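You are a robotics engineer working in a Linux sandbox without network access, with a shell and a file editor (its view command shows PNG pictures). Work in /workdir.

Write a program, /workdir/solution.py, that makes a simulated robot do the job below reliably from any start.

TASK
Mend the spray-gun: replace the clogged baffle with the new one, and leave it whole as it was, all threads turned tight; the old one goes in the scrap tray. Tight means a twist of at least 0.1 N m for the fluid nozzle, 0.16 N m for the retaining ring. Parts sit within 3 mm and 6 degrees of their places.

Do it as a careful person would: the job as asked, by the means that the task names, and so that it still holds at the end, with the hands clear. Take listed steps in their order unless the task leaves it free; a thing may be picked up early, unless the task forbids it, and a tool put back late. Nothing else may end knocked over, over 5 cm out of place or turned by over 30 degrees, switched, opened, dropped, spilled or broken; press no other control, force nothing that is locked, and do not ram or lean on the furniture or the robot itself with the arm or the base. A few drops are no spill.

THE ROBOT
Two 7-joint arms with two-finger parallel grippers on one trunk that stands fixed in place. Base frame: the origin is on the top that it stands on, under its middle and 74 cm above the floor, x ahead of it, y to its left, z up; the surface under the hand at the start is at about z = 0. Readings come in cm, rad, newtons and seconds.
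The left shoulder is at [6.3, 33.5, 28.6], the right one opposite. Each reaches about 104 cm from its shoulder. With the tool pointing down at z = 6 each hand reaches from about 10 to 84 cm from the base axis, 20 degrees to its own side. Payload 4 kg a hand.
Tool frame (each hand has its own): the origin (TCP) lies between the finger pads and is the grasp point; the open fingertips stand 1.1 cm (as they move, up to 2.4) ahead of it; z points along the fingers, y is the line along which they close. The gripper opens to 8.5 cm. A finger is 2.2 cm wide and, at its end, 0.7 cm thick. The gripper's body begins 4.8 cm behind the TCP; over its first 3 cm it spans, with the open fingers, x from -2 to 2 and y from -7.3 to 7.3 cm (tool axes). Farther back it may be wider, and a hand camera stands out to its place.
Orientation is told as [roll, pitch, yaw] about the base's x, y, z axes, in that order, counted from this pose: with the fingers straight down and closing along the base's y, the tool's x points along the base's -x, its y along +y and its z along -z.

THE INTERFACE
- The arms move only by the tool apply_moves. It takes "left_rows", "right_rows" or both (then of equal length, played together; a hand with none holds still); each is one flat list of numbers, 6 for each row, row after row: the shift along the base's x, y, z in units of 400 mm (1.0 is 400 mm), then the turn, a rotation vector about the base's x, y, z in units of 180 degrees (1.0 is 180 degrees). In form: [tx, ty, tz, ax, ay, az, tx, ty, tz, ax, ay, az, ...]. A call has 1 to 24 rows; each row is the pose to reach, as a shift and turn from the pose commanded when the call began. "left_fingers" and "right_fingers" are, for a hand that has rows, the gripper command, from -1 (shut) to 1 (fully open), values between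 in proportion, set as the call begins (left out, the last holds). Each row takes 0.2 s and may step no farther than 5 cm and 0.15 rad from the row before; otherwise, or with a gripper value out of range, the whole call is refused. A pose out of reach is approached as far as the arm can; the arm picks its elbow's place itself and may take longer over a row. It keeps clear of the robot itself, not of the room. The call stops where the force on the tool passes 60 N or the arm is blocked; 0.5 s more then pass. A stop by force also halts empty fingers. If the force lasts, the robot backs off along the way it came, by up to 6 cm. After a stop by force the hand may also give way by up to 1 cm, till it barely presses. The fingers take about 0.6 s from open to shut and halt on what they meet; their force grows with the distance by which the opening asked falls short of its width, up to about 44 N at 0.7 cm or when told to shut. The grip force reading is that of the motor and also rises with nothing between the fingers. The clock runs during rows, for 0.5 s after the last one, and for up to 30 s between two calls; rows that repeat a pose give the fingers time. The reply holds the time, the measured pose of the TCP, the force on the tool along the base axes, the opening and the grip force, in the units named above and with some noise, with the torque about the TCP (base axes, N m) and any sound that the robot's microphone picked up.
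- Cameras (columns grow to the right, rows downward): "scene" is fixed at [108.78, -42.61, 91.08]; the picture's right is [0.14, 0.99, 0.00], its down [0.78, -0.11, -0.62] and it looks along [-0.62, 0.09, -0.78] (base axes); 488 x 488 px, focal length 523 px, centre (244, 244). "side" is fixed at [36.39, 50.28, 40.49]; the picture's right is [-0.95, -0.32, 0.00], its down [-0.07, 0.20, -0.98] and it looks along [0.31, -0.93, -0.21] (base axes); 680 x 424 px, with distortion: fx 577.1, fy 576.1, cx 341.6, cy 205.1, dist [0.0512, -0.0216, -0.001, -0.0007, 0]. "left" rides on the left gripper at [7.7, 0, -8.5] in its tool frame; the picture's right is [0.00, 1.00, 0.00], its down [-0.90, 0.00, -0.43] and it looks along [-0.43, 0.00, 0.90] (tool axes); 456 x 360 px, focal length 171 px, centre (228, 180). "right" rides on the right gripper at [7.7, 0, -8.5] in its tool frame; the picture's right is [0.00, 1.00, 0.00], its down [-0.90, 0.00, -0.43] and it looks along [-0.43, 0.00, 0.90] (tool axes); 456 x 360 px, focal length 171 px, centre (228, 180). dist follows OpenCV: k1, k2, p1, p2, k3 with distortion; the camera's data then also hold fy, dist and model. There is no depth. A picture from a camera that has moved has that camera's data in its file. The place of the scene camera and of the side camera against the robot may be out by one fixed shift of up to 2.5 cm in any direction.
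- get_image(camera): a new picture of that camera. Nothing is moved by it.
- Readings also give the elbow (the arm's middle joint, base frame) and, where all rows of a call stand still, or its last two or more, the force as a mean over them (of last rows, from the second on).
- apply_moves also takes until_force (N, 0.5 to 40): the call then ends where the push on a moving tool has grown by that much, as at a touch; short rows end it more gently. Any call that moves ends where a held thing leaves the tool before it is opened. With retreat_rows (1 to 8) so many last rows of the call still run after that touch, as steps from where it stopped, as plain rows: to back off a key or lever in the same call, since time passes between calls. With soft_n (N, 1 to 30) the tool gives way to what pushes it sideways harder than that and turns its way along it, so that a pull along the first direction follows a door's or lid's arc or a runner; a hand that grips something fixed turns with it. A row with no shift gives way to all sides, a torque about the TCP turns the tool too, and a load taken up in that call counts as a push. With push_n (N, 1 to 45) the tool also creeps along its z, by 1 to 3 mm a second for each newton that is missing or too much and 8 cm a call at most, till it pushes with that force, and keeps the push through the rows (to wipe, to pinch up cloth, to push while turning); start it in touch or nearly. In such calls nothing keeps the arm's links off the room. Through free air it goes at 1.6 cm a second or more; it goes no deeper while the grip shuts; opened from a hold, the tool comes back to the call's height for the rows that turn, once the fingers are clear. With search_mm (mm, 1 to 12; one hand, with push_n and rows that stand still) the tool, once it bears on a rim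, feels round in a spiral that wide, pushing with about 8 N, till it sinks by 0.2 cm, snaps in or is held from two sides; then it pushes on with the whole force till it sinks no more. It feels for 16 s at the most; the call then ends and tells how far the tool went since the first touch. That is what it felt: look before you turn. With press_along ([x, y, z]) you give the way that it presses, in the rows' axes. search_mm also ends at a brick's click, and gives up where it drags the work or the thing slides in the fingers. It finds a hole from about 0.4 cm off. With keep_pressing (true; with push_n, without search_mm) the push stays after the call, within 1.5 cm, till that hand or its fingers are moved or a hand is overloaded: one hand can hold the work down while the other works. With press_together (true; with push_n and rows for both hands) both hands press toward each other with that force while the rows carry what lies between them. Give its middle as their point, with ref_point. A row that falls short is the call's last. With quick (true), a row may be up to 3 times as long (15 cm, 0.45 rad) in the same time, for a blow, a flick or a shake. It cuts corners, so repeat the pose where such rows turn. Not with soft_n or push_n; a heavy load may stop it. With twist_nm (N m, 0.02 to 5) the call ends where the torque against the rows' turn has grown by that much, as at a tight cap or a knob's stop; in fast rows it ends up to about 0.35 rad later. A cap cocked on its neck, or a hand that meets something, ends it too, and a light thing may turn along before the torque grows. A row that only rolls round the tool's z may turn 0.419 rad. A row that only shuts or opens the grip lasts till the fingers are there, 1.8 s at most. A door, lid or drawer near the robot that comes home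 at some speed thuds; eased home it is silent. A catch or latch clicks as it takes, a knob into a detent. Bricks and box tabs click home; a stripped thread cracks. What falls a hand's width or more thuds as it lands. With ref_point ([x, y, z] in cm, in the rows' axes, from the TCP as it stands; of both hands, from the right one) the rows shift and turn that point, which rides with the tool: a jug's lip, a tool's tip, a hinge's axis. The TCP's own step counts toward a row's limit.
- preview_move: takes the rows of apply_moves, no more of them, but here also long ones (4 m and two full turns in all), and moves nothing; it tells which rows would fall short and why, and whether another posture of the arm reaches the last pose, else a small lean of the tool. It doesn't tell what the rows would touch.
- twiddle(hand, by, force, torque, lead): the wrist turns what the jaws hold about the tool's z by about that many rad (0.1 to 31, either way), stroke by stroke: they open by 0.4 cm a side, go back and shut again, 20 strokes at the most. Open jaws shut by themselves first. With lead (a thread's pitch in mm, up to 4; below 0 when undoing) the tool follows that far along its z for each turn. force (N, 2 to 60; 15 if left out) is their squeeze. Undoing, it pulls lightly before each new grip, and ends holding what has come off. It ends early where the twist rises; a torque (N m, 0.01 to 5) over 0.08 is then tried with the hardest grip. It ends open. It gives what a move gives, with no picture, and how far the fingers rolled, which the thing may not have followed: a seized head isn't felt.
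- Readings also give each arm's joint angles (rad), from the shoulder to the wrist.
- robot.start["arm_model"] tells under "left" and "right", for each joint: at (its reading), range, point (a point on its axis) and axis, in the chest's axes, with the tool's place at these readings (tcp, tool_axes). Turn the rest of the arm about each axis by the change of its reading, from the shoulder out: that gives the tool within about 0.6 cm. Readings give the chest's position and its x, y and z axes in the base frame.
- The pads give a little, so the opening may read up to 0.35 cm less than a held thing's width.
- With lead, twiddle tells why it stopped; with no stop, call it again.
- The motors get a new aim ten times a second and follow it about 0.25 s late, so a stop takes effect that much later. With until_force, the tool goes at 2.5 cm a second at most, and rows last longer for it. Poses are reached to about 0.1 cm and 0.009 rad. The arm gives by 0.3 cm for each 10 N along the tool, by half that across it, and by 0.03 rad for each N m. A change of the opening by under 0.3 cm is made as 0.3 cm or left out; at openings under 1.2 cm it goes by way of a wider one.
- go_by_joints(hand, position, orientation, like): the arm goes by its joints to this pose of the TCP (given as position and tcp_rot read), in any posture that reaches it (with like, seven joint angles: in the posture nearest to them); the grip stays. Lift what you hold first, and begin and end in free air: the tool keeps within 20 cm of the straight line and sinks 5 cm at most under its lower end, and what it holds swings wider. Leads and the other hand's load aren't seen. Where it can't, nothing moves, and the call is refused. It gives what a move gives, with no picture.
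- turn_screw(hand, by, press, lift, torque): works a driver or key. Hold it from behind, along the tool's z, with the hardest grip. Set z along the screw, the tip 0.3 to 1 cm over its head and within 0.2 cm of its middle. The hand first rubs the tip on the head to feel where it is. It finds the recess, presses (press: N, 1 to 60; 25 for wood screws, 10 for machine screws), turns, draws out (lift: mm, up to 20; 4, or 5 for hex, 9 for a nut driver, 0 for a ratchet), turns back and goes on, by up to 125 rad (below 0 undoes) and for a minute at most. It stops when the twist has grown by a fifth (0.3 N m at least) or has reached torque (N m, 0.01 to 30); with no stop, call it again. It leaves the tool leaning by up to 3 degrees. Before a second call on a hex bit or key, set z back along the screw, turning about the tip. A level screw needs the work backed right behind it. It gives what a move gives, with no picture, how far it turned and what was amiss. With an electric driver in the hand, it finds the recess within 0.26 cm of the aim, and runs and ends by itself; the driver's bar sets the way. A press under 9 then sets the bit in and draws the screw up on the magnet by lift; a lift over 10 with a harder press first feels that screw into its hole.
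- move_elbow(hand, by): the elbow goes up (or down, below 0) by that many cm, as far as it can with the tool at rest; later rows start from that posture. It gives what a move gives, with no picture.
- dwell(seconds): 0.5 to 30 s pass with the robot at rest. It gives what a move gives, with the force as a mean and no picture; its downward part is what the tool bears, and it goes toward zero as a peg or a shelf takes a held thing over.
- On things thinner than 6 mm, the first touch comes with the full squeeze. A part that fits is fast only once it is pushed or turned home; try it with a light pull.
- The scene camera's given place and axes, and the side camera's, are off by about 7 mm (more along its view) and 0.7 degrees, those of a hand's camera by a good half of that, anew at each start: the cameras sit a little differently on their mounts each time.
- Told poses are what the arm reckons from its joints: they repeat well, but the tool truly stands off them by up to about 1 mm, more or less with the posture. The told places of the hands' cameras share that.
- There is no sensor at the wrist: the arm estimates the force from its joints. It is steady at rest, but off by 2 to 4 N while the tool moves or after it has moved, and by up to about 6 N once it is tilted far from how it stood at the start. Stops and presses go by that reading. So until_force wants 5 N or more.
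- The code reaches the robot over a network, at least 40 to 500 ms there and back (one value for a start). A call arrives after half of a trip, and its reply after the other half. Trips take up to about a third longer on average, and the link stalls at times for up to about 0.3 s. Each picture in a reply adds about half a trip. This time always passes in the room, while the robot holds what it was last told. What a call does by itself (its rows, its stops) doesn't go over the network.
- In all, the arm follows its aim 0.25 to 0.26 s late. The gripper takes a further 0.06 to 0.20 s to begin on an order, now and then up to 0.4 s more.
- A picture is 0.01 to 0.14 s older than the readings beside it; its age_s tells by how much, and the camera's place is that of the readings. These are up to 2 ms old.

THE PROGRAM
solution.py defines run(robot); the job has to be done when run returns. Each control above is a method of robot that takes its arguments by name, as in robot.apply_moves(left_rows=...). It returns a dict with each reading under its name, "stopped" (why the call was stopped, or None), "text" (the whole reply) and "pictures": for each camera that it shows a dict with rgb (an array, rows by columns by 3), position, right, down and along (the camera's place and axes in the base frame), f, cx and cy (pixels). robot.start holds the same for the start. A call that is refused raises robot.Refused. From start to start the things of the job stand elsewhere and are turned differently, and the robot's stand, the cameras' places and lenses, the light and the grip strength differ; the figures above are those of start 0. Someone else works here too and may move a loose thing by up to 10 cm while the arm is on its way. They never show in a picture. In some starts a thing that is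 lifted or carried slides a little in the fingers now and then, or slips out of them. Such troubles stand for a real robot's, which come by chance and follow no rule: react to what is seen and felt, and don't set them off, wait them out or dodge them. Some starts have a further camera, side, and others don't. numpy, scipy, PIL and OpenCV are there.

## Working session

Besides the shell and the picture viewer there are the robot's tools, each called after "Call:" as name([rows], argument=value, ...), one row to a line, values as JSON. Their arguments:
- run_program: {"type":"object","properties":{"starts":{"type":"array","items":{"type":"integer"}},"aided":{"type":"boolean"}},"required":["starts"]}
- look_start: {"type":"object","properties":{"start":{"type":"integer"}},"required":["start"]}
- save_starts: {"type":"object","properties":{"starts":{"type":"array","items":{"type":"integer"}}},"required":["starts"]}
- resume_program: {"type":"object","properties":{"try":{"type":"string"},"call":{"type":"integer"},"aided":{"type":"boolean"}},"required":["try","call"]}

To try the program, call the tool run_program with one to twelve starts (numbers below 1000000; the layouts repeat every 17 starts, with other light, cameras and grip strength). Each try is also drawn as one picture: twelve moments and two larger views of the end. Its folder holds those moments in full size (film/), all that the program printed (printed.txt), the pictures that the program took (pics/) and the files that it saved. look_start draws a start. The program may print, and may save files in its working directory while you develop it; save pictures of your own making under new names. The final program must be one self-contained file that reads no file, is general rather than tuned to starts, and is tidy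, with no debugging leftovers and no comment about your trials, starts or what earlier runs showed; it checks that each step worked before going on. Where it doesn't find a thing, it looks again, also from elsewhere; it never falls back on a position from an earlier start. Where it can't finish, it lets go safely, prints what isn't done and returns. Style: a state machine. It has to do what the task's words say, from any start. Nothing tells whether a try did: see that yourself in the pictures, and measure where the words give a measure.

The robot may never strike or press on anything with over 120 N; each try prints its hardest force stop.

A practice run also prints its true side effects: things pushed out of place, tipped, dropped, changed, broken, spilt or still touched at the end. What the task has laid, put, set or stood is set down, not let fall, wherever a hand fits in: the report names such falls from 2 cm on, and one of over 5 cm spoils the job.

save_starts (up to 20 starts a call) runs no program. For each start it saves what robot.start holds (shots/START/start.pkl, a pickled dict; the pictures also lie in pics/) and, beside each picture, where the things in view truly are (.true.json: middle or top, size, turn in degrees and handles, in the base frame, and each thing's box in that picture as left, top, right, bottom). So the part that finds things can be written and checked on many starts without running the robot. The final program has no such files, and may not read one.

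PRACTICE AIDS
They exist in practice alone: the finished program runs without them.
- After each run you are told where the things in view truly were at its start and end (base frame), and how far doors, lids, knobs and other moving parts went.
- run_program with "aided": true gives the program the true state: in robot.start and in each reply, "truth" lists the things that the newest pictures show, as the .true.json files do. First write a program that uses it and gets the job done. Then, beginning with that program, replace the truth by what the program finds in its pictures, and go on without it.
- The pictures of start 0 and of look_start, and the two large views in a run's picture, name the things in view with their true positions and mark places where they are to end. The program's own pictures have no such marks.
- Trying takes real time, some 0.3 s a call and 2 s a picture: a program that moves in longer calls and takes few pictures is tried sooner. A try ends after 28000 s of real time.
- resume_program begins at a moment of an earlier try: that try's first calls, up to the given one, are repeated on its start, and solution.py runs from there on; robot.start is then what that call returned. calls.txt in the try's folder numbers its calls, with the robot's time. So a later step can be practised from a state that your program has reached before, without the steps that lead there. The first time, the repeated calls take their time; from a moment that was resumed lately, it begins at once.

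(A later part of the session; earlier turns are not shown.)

View /workdir/view/a.png

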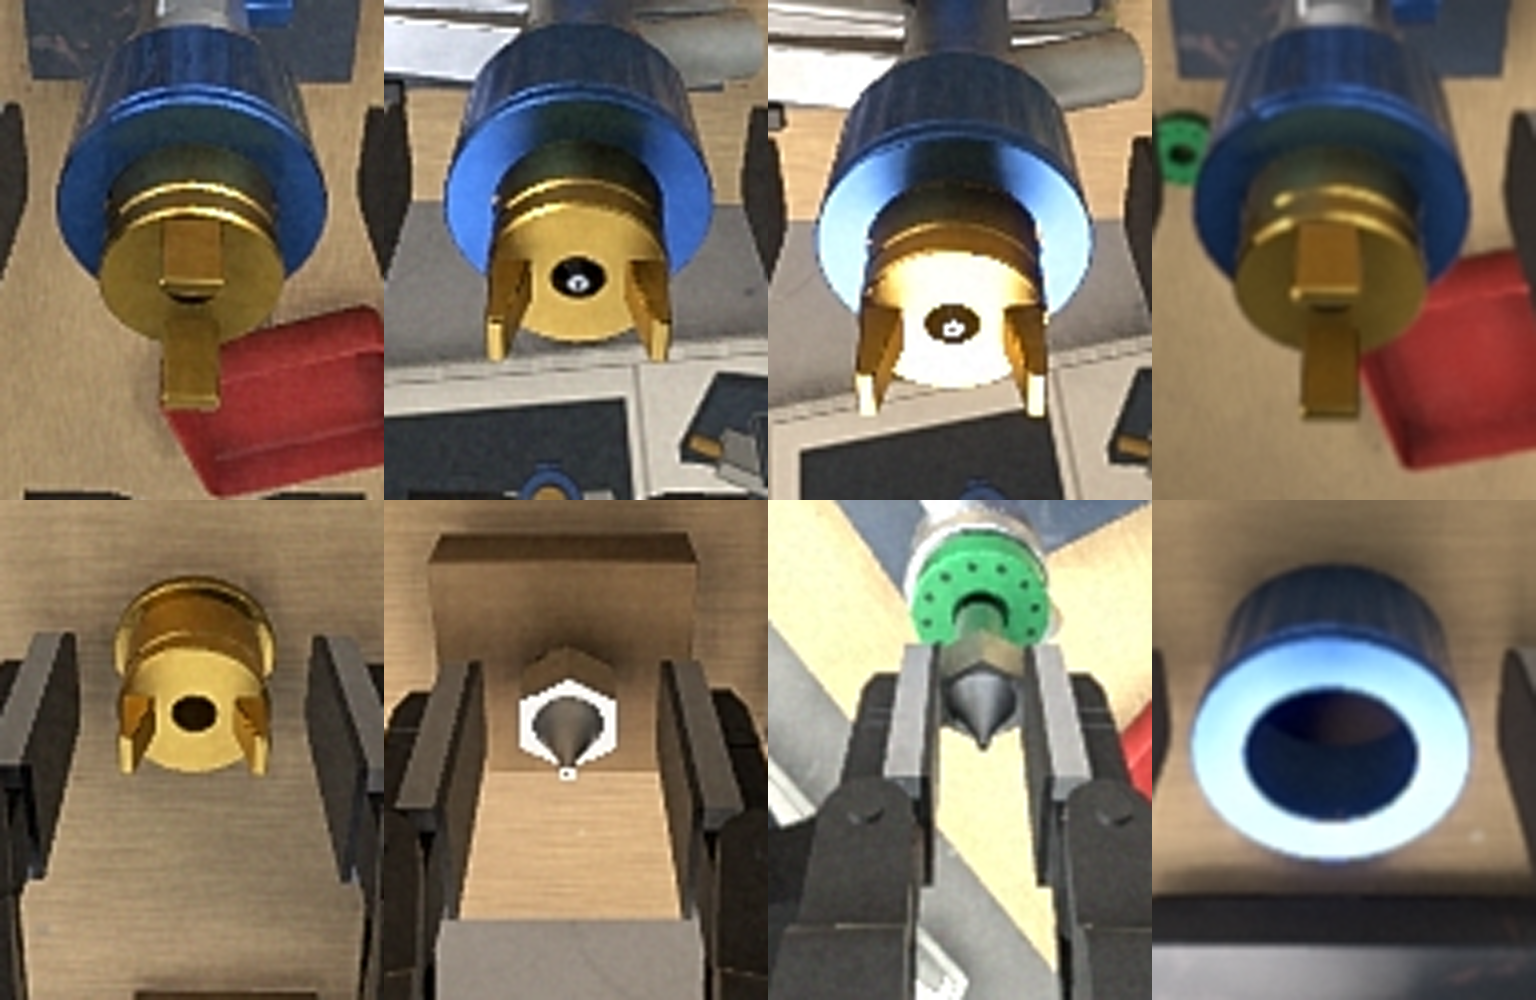

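```bash
cd /workdir && ls -la . src dev runs | head -120 && cat src/arm0.py
```

```text
.:
total 48
drwxr-xr-x  9 agent agent 4096 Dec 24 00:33 .
drwxr-xr-x 22 root  root  4096 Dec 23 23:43 ..
drwxr-xr-x  2 agent agent 4096 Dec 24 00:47 dev
drwxr-xr-x  2 agent agent 4096 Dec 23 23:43 pics
drwxr-xr-x 18 agent agent 4096 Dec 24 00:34 runs
drwxr-xr-x 19 agent agent 4096 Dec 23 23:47 shots
-rw-r--r--  1 agent agent 9087 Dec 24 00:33 solution.py
drwxr-xr-x  2 agent agent 4096 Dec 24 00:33 src
drwxr-xr-x  3 agent agent 4096 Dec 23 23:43 start0
drwxr-xr-x  2 agent agent 4096 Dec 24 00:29 view

dev:
total 72
drwxr-xr-x 2 agent agent 4096 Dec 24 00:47 .
drwxr-xr-x 9 agent agent 4096 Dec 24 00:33 ..
-rw-r--r-- 1 agent agent 1527 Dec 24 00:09 ba0.py
-rw-r--r-- 1 agent agent  906 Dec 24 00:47 cam0.py
-rw-r--r-- 1 agent agent  566 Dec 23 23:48 e1.py
-rw-r--r-- 1 agent agent  775 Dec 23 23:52 e2.py
-rw-r--r-- 1 agent agent  968 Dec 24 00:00 e3.py
-rw-r--r-- 1 agent agent 2243 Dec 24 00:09 e4.py
-rw-r--r-- 1 agent agent 2360 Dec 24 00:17 e5.py
-rw-r--r-- 1 agent agent 1437 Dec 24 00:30 e6.py
-rw-r--r-- 1 agent agent 4566 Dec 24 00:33 e7.py
-rw-r--r-- 1 agent agent  589 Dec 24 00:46 lg.py
-rw-r--r-- 1 agent agent 4071 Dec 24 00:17 lib.py
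-rw-r--r-- 1 agent agent  847 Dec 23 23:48 mont.py
-rwxr-xr-x 1 agent agent  145 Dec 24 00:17 pp.sh
-rw-r--r-- 1 agent agent  906 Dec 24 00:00 sh.py
-rw-r--r-- 1 agent agent  404 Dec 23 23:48 z.py

runs:
total 72
drwxr-xr-x 18 agent agent 4096 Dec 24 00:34 .
drwxr-xr-x  9 agent agent 4096 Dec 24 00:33 ..
drwxr-xr-x  4 agent agent 4096 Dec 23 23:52 002_start1
drwxr-xr-x  4 agent agent 4096 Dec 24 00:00 003_start1
drwxr-xr-x  4 agent agent 4096 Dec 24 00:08 004_start1
drwxr-xr-x  4 agent agent 4096 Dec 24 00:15 005_start0
drwxr-xr-x  4 agent agent 4096 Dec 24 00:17 005_start5
drwxr-xr-x  4 agent agent 4096 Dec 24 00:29 006_start5
drwxr-xr-x  4 agent agent 4096 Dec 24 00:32 007_start2
drwxr-xr-x  4 agent agent 4096 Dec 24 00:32 007_start3
drwxr-xr-x  4 agent agent 4096 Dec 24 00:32 007_start4
drwxr-xr-x  4 agent agent 4096 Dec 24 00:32 007_start6
drwxr-xr-x  4 agent agent 4096 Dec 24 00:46 008_start0
drwxr-xr-x  4 agent agent 4096 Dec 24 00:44 008_start10
drwxr-xr-x  4 agent agent 4096 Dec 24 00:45 008_start13
drwxr-xr-x  4 agent agent 4096 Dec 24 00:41 008_start7
drwxr-xr-x  4 agent agent 4096 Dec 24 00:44 008_start8
drwxr-xr-x  4 agent agent 4096 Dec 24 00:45 008_start9

src:
total 16
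drwxr-xr-x 2 agent agent 4096 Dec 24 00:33 .
drwxr-xr-x 9 agent agent 4096 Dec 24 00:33 ..
-rw-r--r-- 1 agent agent 4521 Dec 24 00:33 arm0.py
import numpy as np, cv2, pickle, time
from scipy.spatial.transform import Rotation
DEG = np.pi / 180
UP = np.array([0.0, 0.0, 1.0])
def turned(yaw, lean=0.0):
    return Rotation.from_euler("yz", [lean, yaw]).as_matrix()
def wrap(a, period=2 * np.pi):
    return (a + period / 2) % period - period / 2
class Lost(Exception): pass
class Arm:
    def __init__(self, robot):
        self.robot = robot
        self.log=open('log.txt','w'); self.shots=[]; self.truth={}; self.held=None; self.n=0
        self.yaw = 0.0
        self.read(robot.start,'start')
        self.aim, self.aim_turn = self.position.copy(), self.turn.copy()
    def read(self, reply, tag=''):
        self.position = np.array(reply["right_position"])
        angles = reply["right_tcp_rot"]
        self.turn = Rotation.from_euler("xyz", angles).as_matrix()
        self.yaw += wrap(angles[2] - self.yaw)
        self.wrist = reply["right_joint angles"][6]
        self.gap = reply["right_finger_gap"]
        self.force = np.array(reply["right_contact_force"])
        self.twist = reply["right_moment"][2]
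        self.stopped = reply["stopped"]
        extra=[l[:110] for l in reply['text'].split('\n') if not l.startswith(('left_','right_','chest','time_s','truth','right joints','left joints'))]
        print(f"{self.n} [{tag}] t={reply['time_s']} p={reply['right_position']} yaw={self.yaw/DEG:.1f} F={reply['right_contact_force']} Mz={self.twist} gap={self.gap} gf={reply['right_grip_force']} q7={self.wrist}",*extra,file=self.log)
        self.note(reply)
        self.n+=1
    def note(self,reply):
        for t in reply.get('truth') or []:
            o=self.truth.get(t['name']); self.truth[t['name']]=t
            if 'centre' not in t: continue
            if t['name']==self.held:
                print('      H',t['name'],(self.turn.T@(t['centre']-self.position)).round(2),'tilt',t['tilt'],'yaw',round(wrap(t['yaw']-self.yaw/DEG,360)),t['yaw'],'z',t['foot_top_z'],file=self.log)
            elif o and (np.abs(np.array(o['centre'])-t['centre']).max()>0.15 or abs(wrap(o['yaw']-t['yaw'],360))>1.5 or abs(o['tilt']-t['tilt'])>1):
                print('      MOVED',t['name'],o['centre'],o['yaw'],'->',t['centre'],t['yaw'],'tilt',t['tilt'],file=self.log)
    def picture(self,tag='',cam='right'):
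        r=self.robot.get_image(camera=cam); print(self.n,'pic',len(self.shots),tag,file=self.log); self.n+=1
        held,self.held=self.held,None
        if held: self.truth.pop(held,None) if any(t['name']==held for t in r.get('truth') or []) else None
        self.note(r); self.held=held
        self.shots.append(dict(tag=tag,cam=cam,pic=r['pictures'][cam],p=self.position,e=Rotation.from_matrix(self.turn).as_euler('xyz'),gap=self.gap,truth=dict(self.truth)))
    def play(self, rows, tag='', **options):
        rows=np.array(rows)
        reply=self.robot.apply_moves(right_rows=(rows / ([40] * 3 + [np.pi] * 3)).ravel().tolist(), **options)
        wrist=self.wrist
        self.yaw+=reply["right_joint angles"][6]-wrist
        self.read(reply,tag)
        if self.stopped or "out of reach" in reply["text"]:
            self.aim, self.aim_turn = self.position.copy(), self.turn.copy()
        else:
            self.aim = self.aim + rows[-1, :3]
            self.aim_turn = Rotation.from_rotvec(rows[-1, 3:]).as_matrix() @ self.aim_turn
        if self.held and (self.gap<1.2 or (self.stopped and 'left the tool' in self.stopped)): raise Lost()
    def move(self, goal, yaw=None, gap=None, step=3.0, tag='move', **options):
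        goal=np.array(goal,float); yaw=self.yaw if yaw is None else yaw
        if gap is not None: options['right_fingers']=gap/4.25-1
        while True:
            count=int(max(np.linalg.norm(goal-self.aim)/step, abs(yaw-self.yaw)/0.125))+1
            rows=[np.r_[(goal-self.aim)*s, Rotation.from_matrix(turned(self.yaw+(yaw-self.yaw)*s)@self.aim_turn.T).as_rotvec()] for s in np.arange(1,min(count,24)+1)/count]
            self.play(rows,tag,**options)
            if count<=24 or self.stopped: break
        self.aim+=0.3*(self.position-self.aim)
        self.aim_turn=Rotation.from_rotvec(0.3*Rotation.from_matrix(self.turn@self.aim_turn.T).as_rotvec()).as_matrix()@self.aim_turn
    def fingers(self,gap):
        self.play([np.zeros(6)],f'fingers {gap}',right_fingers=gap/4.25-1)
    def roll(self,angle,rise=0.0,step=0.4,**options):
        count=int(abs(angle)/step)+1
        self.play([np.array([0,0,rise,0,0,angle])*s for s in np.arange(1,count+1)/count],f'roll {angle/DEG:.0f}',**options)
```

```bash
cd /workdir && cat dev/e7.py && cat dev/sh.py && cat dev/ba0.py
```

```text
u=np.array([-.7071,.7071,0]); v=np.array([.7071,.7071,0]); Z=UP
def run(robot):
    t0=time.time()
    a=Arm(robot)
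    try: work(a,robot)
    except Lost:
        print('LOST',a.held,a.n); a.held=None
        a.picture('lost');a.move([*a.position[:2],27],gap=8.5);a.picture('lost');a.picture('lost','scene')
    finally:
        pickle.dump(a.shots,open('shots.pkl','wb')); a.log.close(); print('real',time.time()-t0)
def xy(a,name):
    return np.array([*a.truth[name]['centre'][:2],0])
def unscrew(a,name,opening,pitch,turns):
    done=0
    for k in range(8):
        a.fingers(0); a.held=name
        ang=min(300,int((3.0-a.wrist)/0.9/DEG/60)*60,max(60,turns*360+60-done))
        a.roll(ang*DEG,pitch*ang/360); done+=ang
        if done>turns*360:
            z=a.position[2]; a.picture('before pull')
            a.play([[0,0,.4,0,0,0]],'pull')
            if a.position[2]>z+0.15: return
            a.play([[0,0,-.4,0,0,0]],'back')
        a.held=None;a.fingers(opening)
        a.roll(-min(300,max(60,turns*360+60-done))*DEG)
    raise Lost()
def screw(a,name,opening,pitch,turns,limit):
    done=0
    for k in range(9):
        ang=min(300,int((3.0+a.wrist)/0.9/DEG/60)*60,turns*360-30-done)
        y=a.yaw
        a.roll(-ang*DEG,-pitch*ang/360,twist_nm=0.5); done+=(y-a.yaw)/DEG
        if done>turns*360-35 and a.wrist>-1.8: break
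        a.held=None;a.fingers(opening)
        a.roll(min(300,np.ceil((turns*360+60-done)/60)*60)*DEG)
        a.fingers(0); a.held=name
    a.roll(-20*DEG,step=0.1)
    for i in range(16):
        a.roll(-3*DEG)
        if a.twist>limit: break
    a.held=None;a.fingers(opening);a.picture('tight '+name)
    print(name,'tight after',i,a.twist,a.truth[name]['yaw'])
def pick(a,name,dz,opening,yaw,high):
    a.move([*a.position[:2],high],gap=max(a.gap,0))
    for k in range(4):
        p=xy(a,name); z=a.truth[name]['foot_top_z'][0]
        if k==0 or np.linalg.norm(p[:2]-a.position[:2])>1: a.move(p+Z*high,yaw,gap=opening); a.picture('high '+name)
        if np.linalg.norm(p-xy(a,name))>.3: continue
        a.move(p+Z*(z+dz+4.5)); a.picture('above '+name)
        if np.linalg.norm(p-xy(a,name))>.3: continue
        a.move(p+Z*(z+dz),step=1.5); a.picture('at '+name)
        if np.linalg.norm(p-xy(a,name))<.3: break
        a.move([*a.position[:2],high])
    a.fingers(0); a.held=name; a.picture('gripped '+name)
    a.move(a.position+Z*2.5,step=1); a.picture('lifted '+name)
def put(a,p,z,opening,yaw,high,hover=1.0,release=True):
    name=a.held
    if a.position[2]<high-.3: a.move([*a.position[:2],high])
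    a.move(p+Z*high,yaw); a.picture('carried '+name)
    a.move(p+Z*(z+hover)); a.picture('hover '+name)
    a.move(p+Z*(z-.6),step=.25,until_force=6,tag='down'); a.picture('down '+name)
    if release: a.held=None; a.fingers(opening); a.picture('released '+name)
def work(a,robot):
    g=xy(a,'retaining ring'); Y=225*DEG
    robot.apply_moves(left_rows=[x for i in range(1,7) for x in (-.03*i,.1*i,0,0,0,0)]); a.n+=1
    a.move(g+Z*32,45*DEG);a.picture('over')
    a.move(g+Z*21.5,gap=6.2);a.picture('cal')
    for y in (135,225,315): a.move(g+Z*21.5,y*DEG);a.picture('cal')
    a.move(g+Z*16.0,step=1.5);a.picture('cal')
    for y in (1,2,3): a.roll(-90*DEG);a.picture('cal')
    a.roll(-25*DEG)
    unscrew(a,'retaining ring',5.6,.125,3)
    g[:2]=a.position[:2]
    a.move(g+Z*22,step=1.5);a.picture('lifted retaining ring')
    put(a,g+u*8+v*12,3.8,6,Y,22)
    pick(a,'air cap',3.1,4.4,Y,23)
    put(a,g+u*18+v*10,4.3,4.4,Y,22)
    a.move([*a.position[:2],22]);a.move(g+Z*22,gap=3.2);a.picture('above fluid nozzle')
    a.roll(-180*DEG);a.picture('above fluid nozzle');a.move(g+Z*17.85,45*DEG,step=1.5);a.picture('at fluid nozzle')
    unscrew(a,'fluid nozzle',3.0,.1,4)
    a.move(g+Z*21,step=1);a.picture('lifted fluid nozzle')
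    put(a,g+u*17.05-v*3.47,5.75,3.0,Y,21,hover=2.0)
    pick(a,'clogged baffle',2.55,4.8,Y,21)
    t=a.truth['gun scrap']
    put(a,np.array([*t['top'][:2],0]),4.15,4.4,Y,19)
    n=xy(a,'new baffle')-g
    y=Y if np.linalg.norm(n)>16 else np.clip((np.arctan2(n[1],n[0])+np.pi)%(2*np.pi),120*DEG,260*DEG)
    pick(a,'new baffle',2.55,4.8,y,19)
    put(a,g,16.75,4.6,Y,20)
    pick(a,'fluid nozzle',4.55,3.2,Y,20)
    put(a,g,18.25,3,285*DEG,22,hover=2.0,release=False)
    screw(a,'fluid nozzle',3.0,.1,4,.6)
    pick(a,'air cap',3.1,4.4,Y,22)
    put(a,g,18.3,4.4,Y,23,hover=2.8)
    pick(a,'retaining ring',2.6,6.0,Y,23)
    put(a,g,16.4,5.6,320*DEG,24,hover=5.2,release=False)
    screw(a,'retaining ring',5.6,.125,3,.6)
    a.move(g+Z*23,gap=8.5);a.picture('end')
import pickle,cv2,numpy as np,sys
S=pickle.load(open(f'runs/{sys.argv[1]}/shots.pkl','rb'))
idx=[int(i) for i in sys.argv[2].split(',')] if len(sys.argv)>2 and sys.argv[2]!='all' else range(len(S))
crop=[int(i) for i in sys.argv[3].split(',')] if len(sys.argv)>3 else None
ims=[]
for i in idx:
    im=S[i]['pic']['rgb'][:,:,::-1].copy()
    if crop: im=cv2.resize(im[crop[1]:crop[3],crop[0]:crop[2]],None,fx=crop[4],fy=crop[4],interpolation=cv2.INTER_CUBIC)
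    else: im=cv2.resize(im,(456,int(456*im.shape[0]/im.shape[1])))[:360]
    cv2.putText(im,f"{i} {S[i]['tag']}",(5,20),0,0.6,(0,0,255),2); ims.append(im)
h=max(i.shape[0] for i in ims);w=max(i.shape[1] for i in ims)
ims=[np.pad(i,((0,h-i.shape[0]),(0,w-i.shape[1]),(0,0))) for i in ims]
n=min(len(ims),max(1,1500//w))
while len(ims)%n: ims.append(ims[0]*0)
cv2.imwrite('view/a.png',np.vstack([np.hstack(ims[j:j+n]) for j in range(0,len(ims),n)]))
import pickle,cv2,numpy as np
from scipy.optimize import least_squares
from scipy.spatial.transform import Rotation as Rot
S=pickle.load(open('runs/002_start1/shots.pkl','rb'))[:6]
obs={0:[(309,120),(175,182),(228,160)],1:[(333,128),(162,202),(227,191)],2:[(244,227),(147,53),(228,191)],3:[(136,166),(321,69),(228,191)],4:[(202,16),(283,210),(228,191)],5:[(106,186),(355,60),(227,262)]}
def cen(im,u,v,r):
    g=im.astype(float).sum(2); w=g[v-r:v+r+1,u-r:u+r+1]
    hi=np.percentile(w,70);lo=w.min(); m=np.clip((hi*0.7+lo*0.3-w)/((hi-lo)*.4),0,1)
    yy,xx=np.mgrid[-r:r+1,-r:r+1]; m*=(xx**2+yy**2<=r*r)
    return u+(m*xx).sum()/m.sum(),v+(m*yy).sum()/m.sum()
O=[]
for i,o in obs.items():
    for k,(u,v) in enumerate(o):
        r=[7,4,5][k]+(3 if i==5 else 0)
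        O.append((i,k,cen(S[i]['pic']['rgb'],u,v,r)))
    p=S[i]['pic']; C=np.c_[p['right'],p['down'],p['along']]; T=Rot.from_euler('xyz',S[i]['e']).as_matrix()@np.diag([-1,1,-1])
    print(T.T@(p['position']-S[i]['p']),(T.T@C)[:,2])
def res(x):
    P=x[6:].reshape(-1,3);r=[]
    for i,k,uv in O:
        p=S[i]['pic']; C=np.c_[p['right'],p['down'],p['along']]
        q=(C@Rot.from_rotvec(x[3:6]).as_matrix()).T@(P[k]-p['position']-C@x[:3])
        r+=[p['f']*q[0]/q[2]+p['cx']-.5-uv[0],p['f']*q[1]/q[2]+p['cy']-.5-uv[1]]
    return np.r_[np.array(r)/.5,x[:3]/.3,x[3:6]/.007,(P[0,2]-2.6)/.03]
x=least_squares(res,np.r_[np.zeros(6),40,-28,2.6,71,-38,2,54,-37,17]);print(x.x.round(3),x.fun.round(1))
d=x.x[6:8]-x.x[12:14];print(d@[-.7071,.7071],d@[-.7071,-.7071])
```

```bash
cd /workdir && python -c "
import pickle
S=pickle.load(open('runs/008_start8/shots.pkl','rb'))
print([(i,s['tag']) for i,s in enumerate(S)])
print(S[0]['truth'])
" && python dev/sh.py 008_start8 0,1,2,3,4,5,6,7,8
```

```text
[(0, 'over'), (1, 'cal'), (2, 'cal'), (3, 'cal'), (4, 'cal'), (5, 'cal'), (6, 'cal'), (7, 'cal'), (8, 'cal'), (9, 'before pull'), (10, 'lifted retaining ring'), (11, 'carried retaining ring'), (12, 'hover retaining ring'), (13, 'down retaining ring'), (14, 'released retaining ring'), (15, 'high air cap'), (16, 'above air cap'), (17, 'at air cap'), (18, 'gripped air cap'), (19, 'lifted air cap'), (20, 'carried air cap'), (21, 'hover air cap'), (22, 'down air cap'), (23, 'released air cap'), (24, 'above fluid nozzle'), (25, 'above fluid nozzle'), (26, 'at fluid nozzle'), (27, 'before pull'), (28, 'lifted fluid nozzle'), (29, 'carried fluid nozzle'), (30, 'hover fluid nozzle'), (31, 'down fluid nozzle'), (32, 'released fluid nozzle'), (33, 'high clogged baffle'), (34, 'above clogged baffle'),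 (35, 'at clogged baffle'), (36, 'gripped clogged baffle'), (37, 'lifted clogged baffle'), (38, 'carried clogged baffle'), (39, 'hover clogged baffle'), (40, 'down clogged baffle'), (41, 'released clogged baffle'), (42, 'high new baffle'), (43, 'above new baffle'), (44, 'at new baffle'), (45, 'gripped new baffle'), (46, 'lifted new baffle'), (47, 'carried new baffle'), (48, 'hover new baffle'), (49, 'down new baffle'), (50, 'released new baffle'), (51, 'high fluid nozzle'), (52, 'above fluid nozzle'), (53, 'at fluid nozzle'), (54, 'gripped fluid nozzle'), (55, 'lifted fluid nozzle'), (56, 'carried fluid nozzle'), (57, 'hover fluid nozzle'), (58, 'down fluid nozzle'), (59, 'tight fluid nozzle'), (60, 'high air cap'), (61, 'above air cap'), (62, 'at air cap'), (63, 'gripped air cap'), (64, 'lifted air cap'), (65, 'carried air cap'), (66, 'hover air cap'), (67, 'down air cap'), (68, 'released air cap'), (69, 'high retaining ring'), (70, 'above retaining ring'), (71, 'at retaining ring'), (72, 'gripped retaining ring'), (73, 'lifted retaining ring'), (74, 'carried retaining ring'), (75, 'hover retaining ring'), (76, 'down retaining ring'), (77, 'tight retaining ring'), (78, 'end')]
{'new baffle': {'name': 'new baffle', 'centre': [61.5, -31.4, 1.7], 'size': [3.2, 3.2, 1.0], 'yaw': 113.0, 'tilt': 0, 'foot_top_z': [1.2, 2.2]}, 'air cap': {'name': 'air cap', 'centre': [54.1, -37.1, 16.8], 'size': [3.2, 3.2, 3.3], 'yaw': 135.0, 'tilt': 0, 'foot_top_z': [15.2, 18.5]}, 'retaining ring': {'name': 'retaining ring', 'centre': [54.1, -37.1, 14.7], 'size': [4.4, 4.4, 2.6], 'yaw': 135.0, 'tilt': 0, 'foot_top_z': [13.4, 16.0]}, 'gun scrap': {'name': 'gun scrap', 'top': [74.4, -50.3, 1.6], 'size': [10.4, 7.9], 'yaw': -115.0}, 'leaflet': {'name': 'leaflet', 'centre': [38.5, -65.9, 13.3], 'size':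 [42.0, 19.3, 26.5], 'yaw': 143.0, 'tilt': 0, 'foot_top_z': [0.0, 26.5]}, 'clamped spray gun': {'name': 'clamped spray gun', 'centre': [51.2, -34.2, 7.7], 'size': [19.2, 12.0, 13.0], 'yaw': 135.0, 'tilt': 0, 'foot_top_z': [1.2, 14.2]}, 'spray gun work board': {'name': 'spray gun work board', 'centre': [55.5, -33.6, 1.3], 'size': [72.0, 32.0, 2.6], 'yaw': 135.0, 'tilt': 0, 'foot_top_z': [0.0, 2.6]}, 'scrap tray': {'name': 'scrap tray', 'centre': [74.4, -50.3, 2.5], 'size': [11.0, 8.5, 2.5], 'yaw': -115.0, 'tilt': 0, 'foot_top_z': [1.2, 3.7]}}
```

View /workdir/view/a.png

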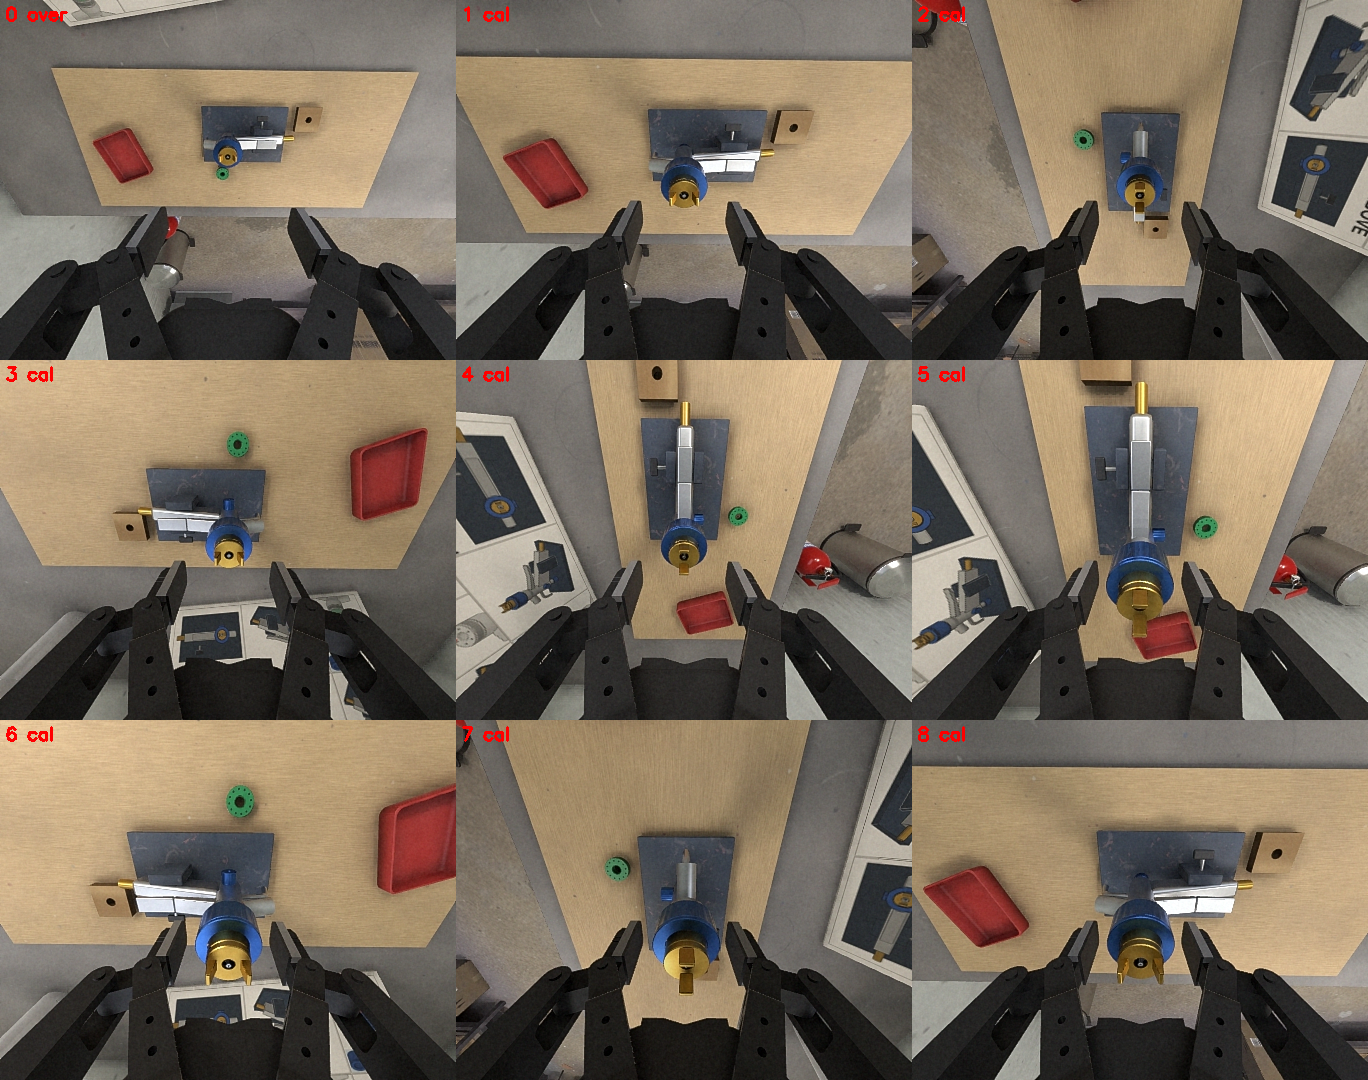

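```bash
cd /workdir && python dev/sh.py 008_start8 10,12,14,15,17,19,21,23,24,25,26,28,30,32,33,35,37,40,43,45,47,50,52,53,55,56,57,59,65,66,68,74,75,76,77,78 168,160,288,300,2
```

```text
(no output)
```

View /workdir/view/a.png

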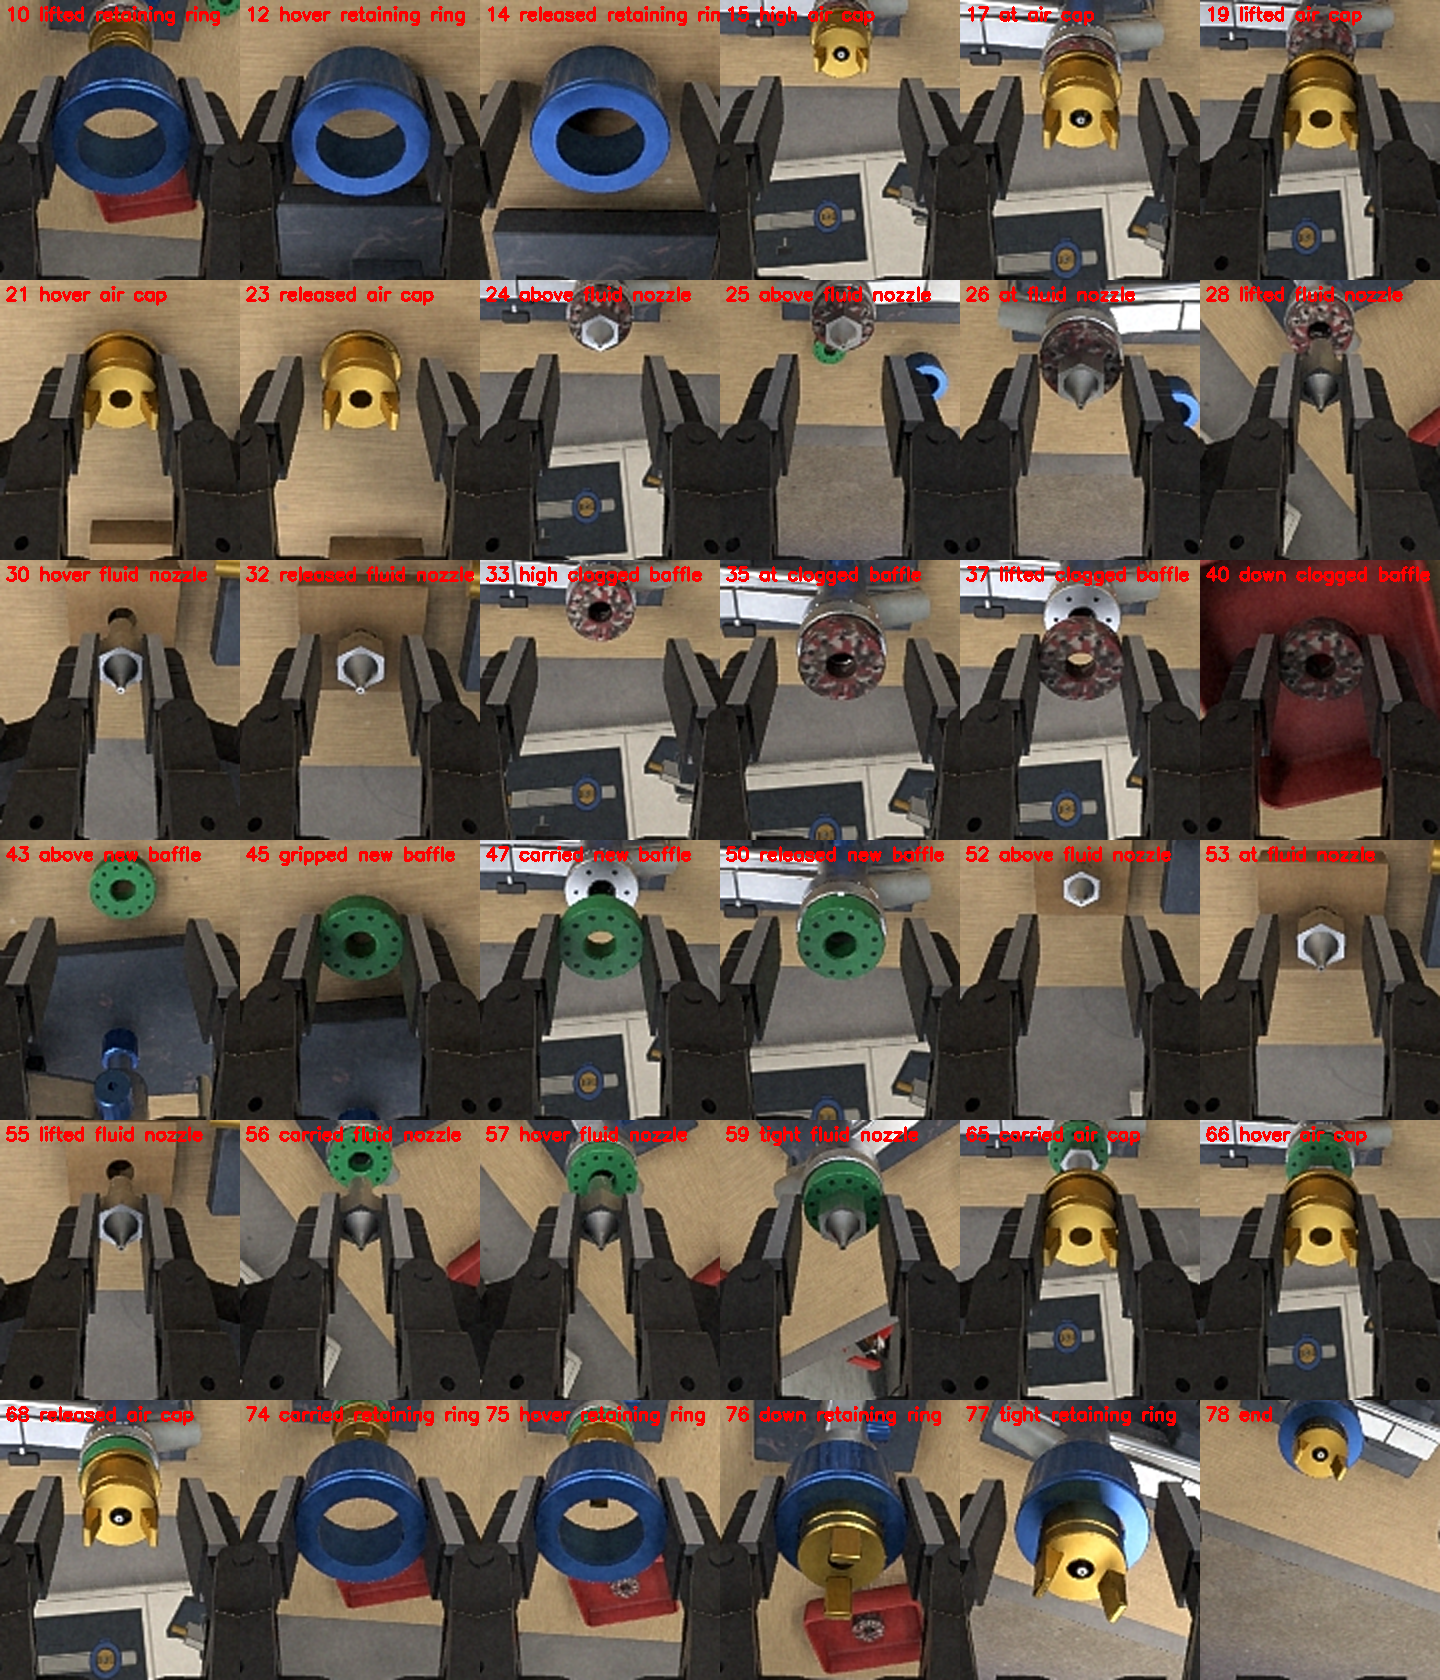

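```bash
cd /workdir && python dev/sh.py 008_start8 6,7,14,17,23,76,32,55,50,37,26,59 183,175,273,275,4 && cat dev/cam0.py && python - <<'E'
import pickle,numpy as np
for n in range(17):
    s=pickle.load(open(f'/workdir/shots/{n}/start.pkl','rb'))
    p=s['pictures']
    print(n,[(k,p[k]['rgb'].shape[:2],round(p[k]['f'],1)) for k in p], np.round(p['scene']['position']), np.round(p['side']['position']))
print(p['right'].keys(),p['side'].keys(),p['scene'].keys())
E
```

```text
import pickle,numpy as np,glob
from scipy.spatial.transform import Rotation as Rot
np.set_printoptions(suppress=True,precision=3,linewidth=200)
for d in sorted(glob.glob('runs/008_*')):
    S=[s for s in pickle.load(open(d+'/shots.pkl','rb')) if s['cam']=='right']
    A=[];b=[];M=[]
    for s in S:
        p=s['pic'];T=Rot.from_euler('xyz',s['e']).as_matrix()@np.diag([-1,1,-1])
        A.append(np.c_[T,np.eye(3)]);b.append(p['position']-s['p']);M.append(T.T@np.c_[p['right'],p['down'],p['along']])
    A=np.vstack(A);b=np.concatenate(b);A=A[:,:5];x=np.linalg.lstsq(A,b,rcond=None)[0]
    r=(A@x-b).reshape(-1,3);m=Rot.from_matrix(np.array(M))
    print(d,x,'res',r.std(0),abs(r).max(0),'rot',(m*m.mean().inv()).as_rotvec().std(0)*1000,m.mean().as_matrix()[:,2].round(4),{k:v for k,v in p.items() if k in('f','cx','cy','dist')})
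print(np.c_[r[:30],[s['p'] for s in S[:30]],[s['e'][2] for s in S[:30]]])
0 [('scene', (488, 488), 523.0), ('right', (360, 456), 170.9), ('left', (360, 456), 170.9), ('side', (424, 680), 577.1)] [109. -43.  91.] [36. 50. 40.]
1 [('scene', (488, 488), 592.9), ('right', (360, 456), 170.9), ('left', (360, 456), 170.9), ('side', (424, 680), 577.1)] [112. -36.  74.] [43. 42. 49.]
2 [('scene', (488, 488), 545.5), ('right', (360, 456), 170.9), ('left', (360, 456), 170.9), ('side', (424, 680), 577.1)] [102. -49.  88.] [52. 45. 45.]
3 [('scene', (488, 488), 536.5), ('right', (360, 456), 170.9), ('left', (360, 456), 170.9), ('side', (424, 680), 577.1)] [126. -31.  69.] [47. 46. 51.]
4 [('scene', (488, 488), 670.4), ('right', (360, 456), 170.9), ('left', (360, 456), 170.9), ('side', (424, 680), 577.1)] [ 48. -18. 104.] [24. 73. 64.]
5 [('scene', (488, 488), 555.4), ('right', (360, 456), 170.9), ('left', (360, 456), 170.9), ('side', (424, 680), 548.5)] [107. -45.  87.] [137. -24.  40.]
6 [('scene', (488, 488), 550.3), ('right', (360, 456), 170.9), ('left', (360, 456), 170.9), ('side', (424, 680), 577.1)] [61. 26. 72.] [ 49. 114.  57.]
7 [('scene', (488, 488), 581.3), ('right', (360, 456), 170.9), ('left', (360, 456), 170.9), ('side', (424, 680), 577.1)] [126. -23.  68.] [47. 51. 50.]
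8 [('scene', (488, 488), 513.3), ('right', (360, 456), 170.9), ('left', (360, 456), 170.9), ('side', (424, 680), 577.1)] [127. -29.  66.] [30. 45. 44.]
9 [('scene', (488, 488), 548.2), ('right', (360, 456), 170.9), ('left', (360, 456), 170.9), ('side', (424, 680), 577.1)] [106. -47.  82.] [ 10. 109.  52.]
10 [('scene', (488, 488), 553.9), ('right', (360, 456), 170.9), ('left', (360, 456), 170.9), ('side', (424, 680), 482.3)] [ 51. -27. 102.] [127. -17.  49.]
11 [('scene', (488, 488), 540.3), ('right', (360, 456), 170.9), ('left', (360, 456), 170.9), ('side', (424, 680), 577.1)] [116. -40.  79.] [29. 35. 50.]
12 [('scene', (488, 488), 597.9), ('right', (360, 456), 170.9), ('left', (360, 456), 170.9), ('side', (424, 680), 577.1)] [48. 41. 75.] [ 46. 125.  73.]
13 [('scene', (488, 488), 482.8), ('right', (360, 456), 170.9), ('left', (360, 456), 170.9), ('side', (424, 680), 483.9)] [ -3. -22.  72.] [130. -24.  46.]
14 [('scene', (488, 488), 641.5), ('right', (360, 456), 170.9), ('left', (360, 456), 170.9), ('side', (424, 680), 577.1)] [ 48. -43. 102.] [39. 45. 36.]
15 [('scene', (488, 488), 548.6), ('right', (360, 456), 170.9), ('left', (360, 456), 170.9), ('side', (424, 680), 577.1)] [110. -39.  81.] [30. 40. 47.]
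16 [('scene', (488, 488), 476.8), ('right', (360, 456), 170.9), ('left', (360, 456), 170.9), ('side', (424, 680), 577.1)] [68. 46. 66.] [24. 87. 43.]
dict_keys(['position', 'right', 'down', 'along', 'f', 'cx', 'cy', 'age_s', 'rgb']) dict_keys(['position', 'right', 'down', 'along', 'f', 'cx', 'cy', 'fy', 'dist', 'model', 'age_s', 'rgb']) dict_keys(['position', 'right', 'down', 'along', 'f', 'cx', 'cy', 'age_s', 'rgb'])
```

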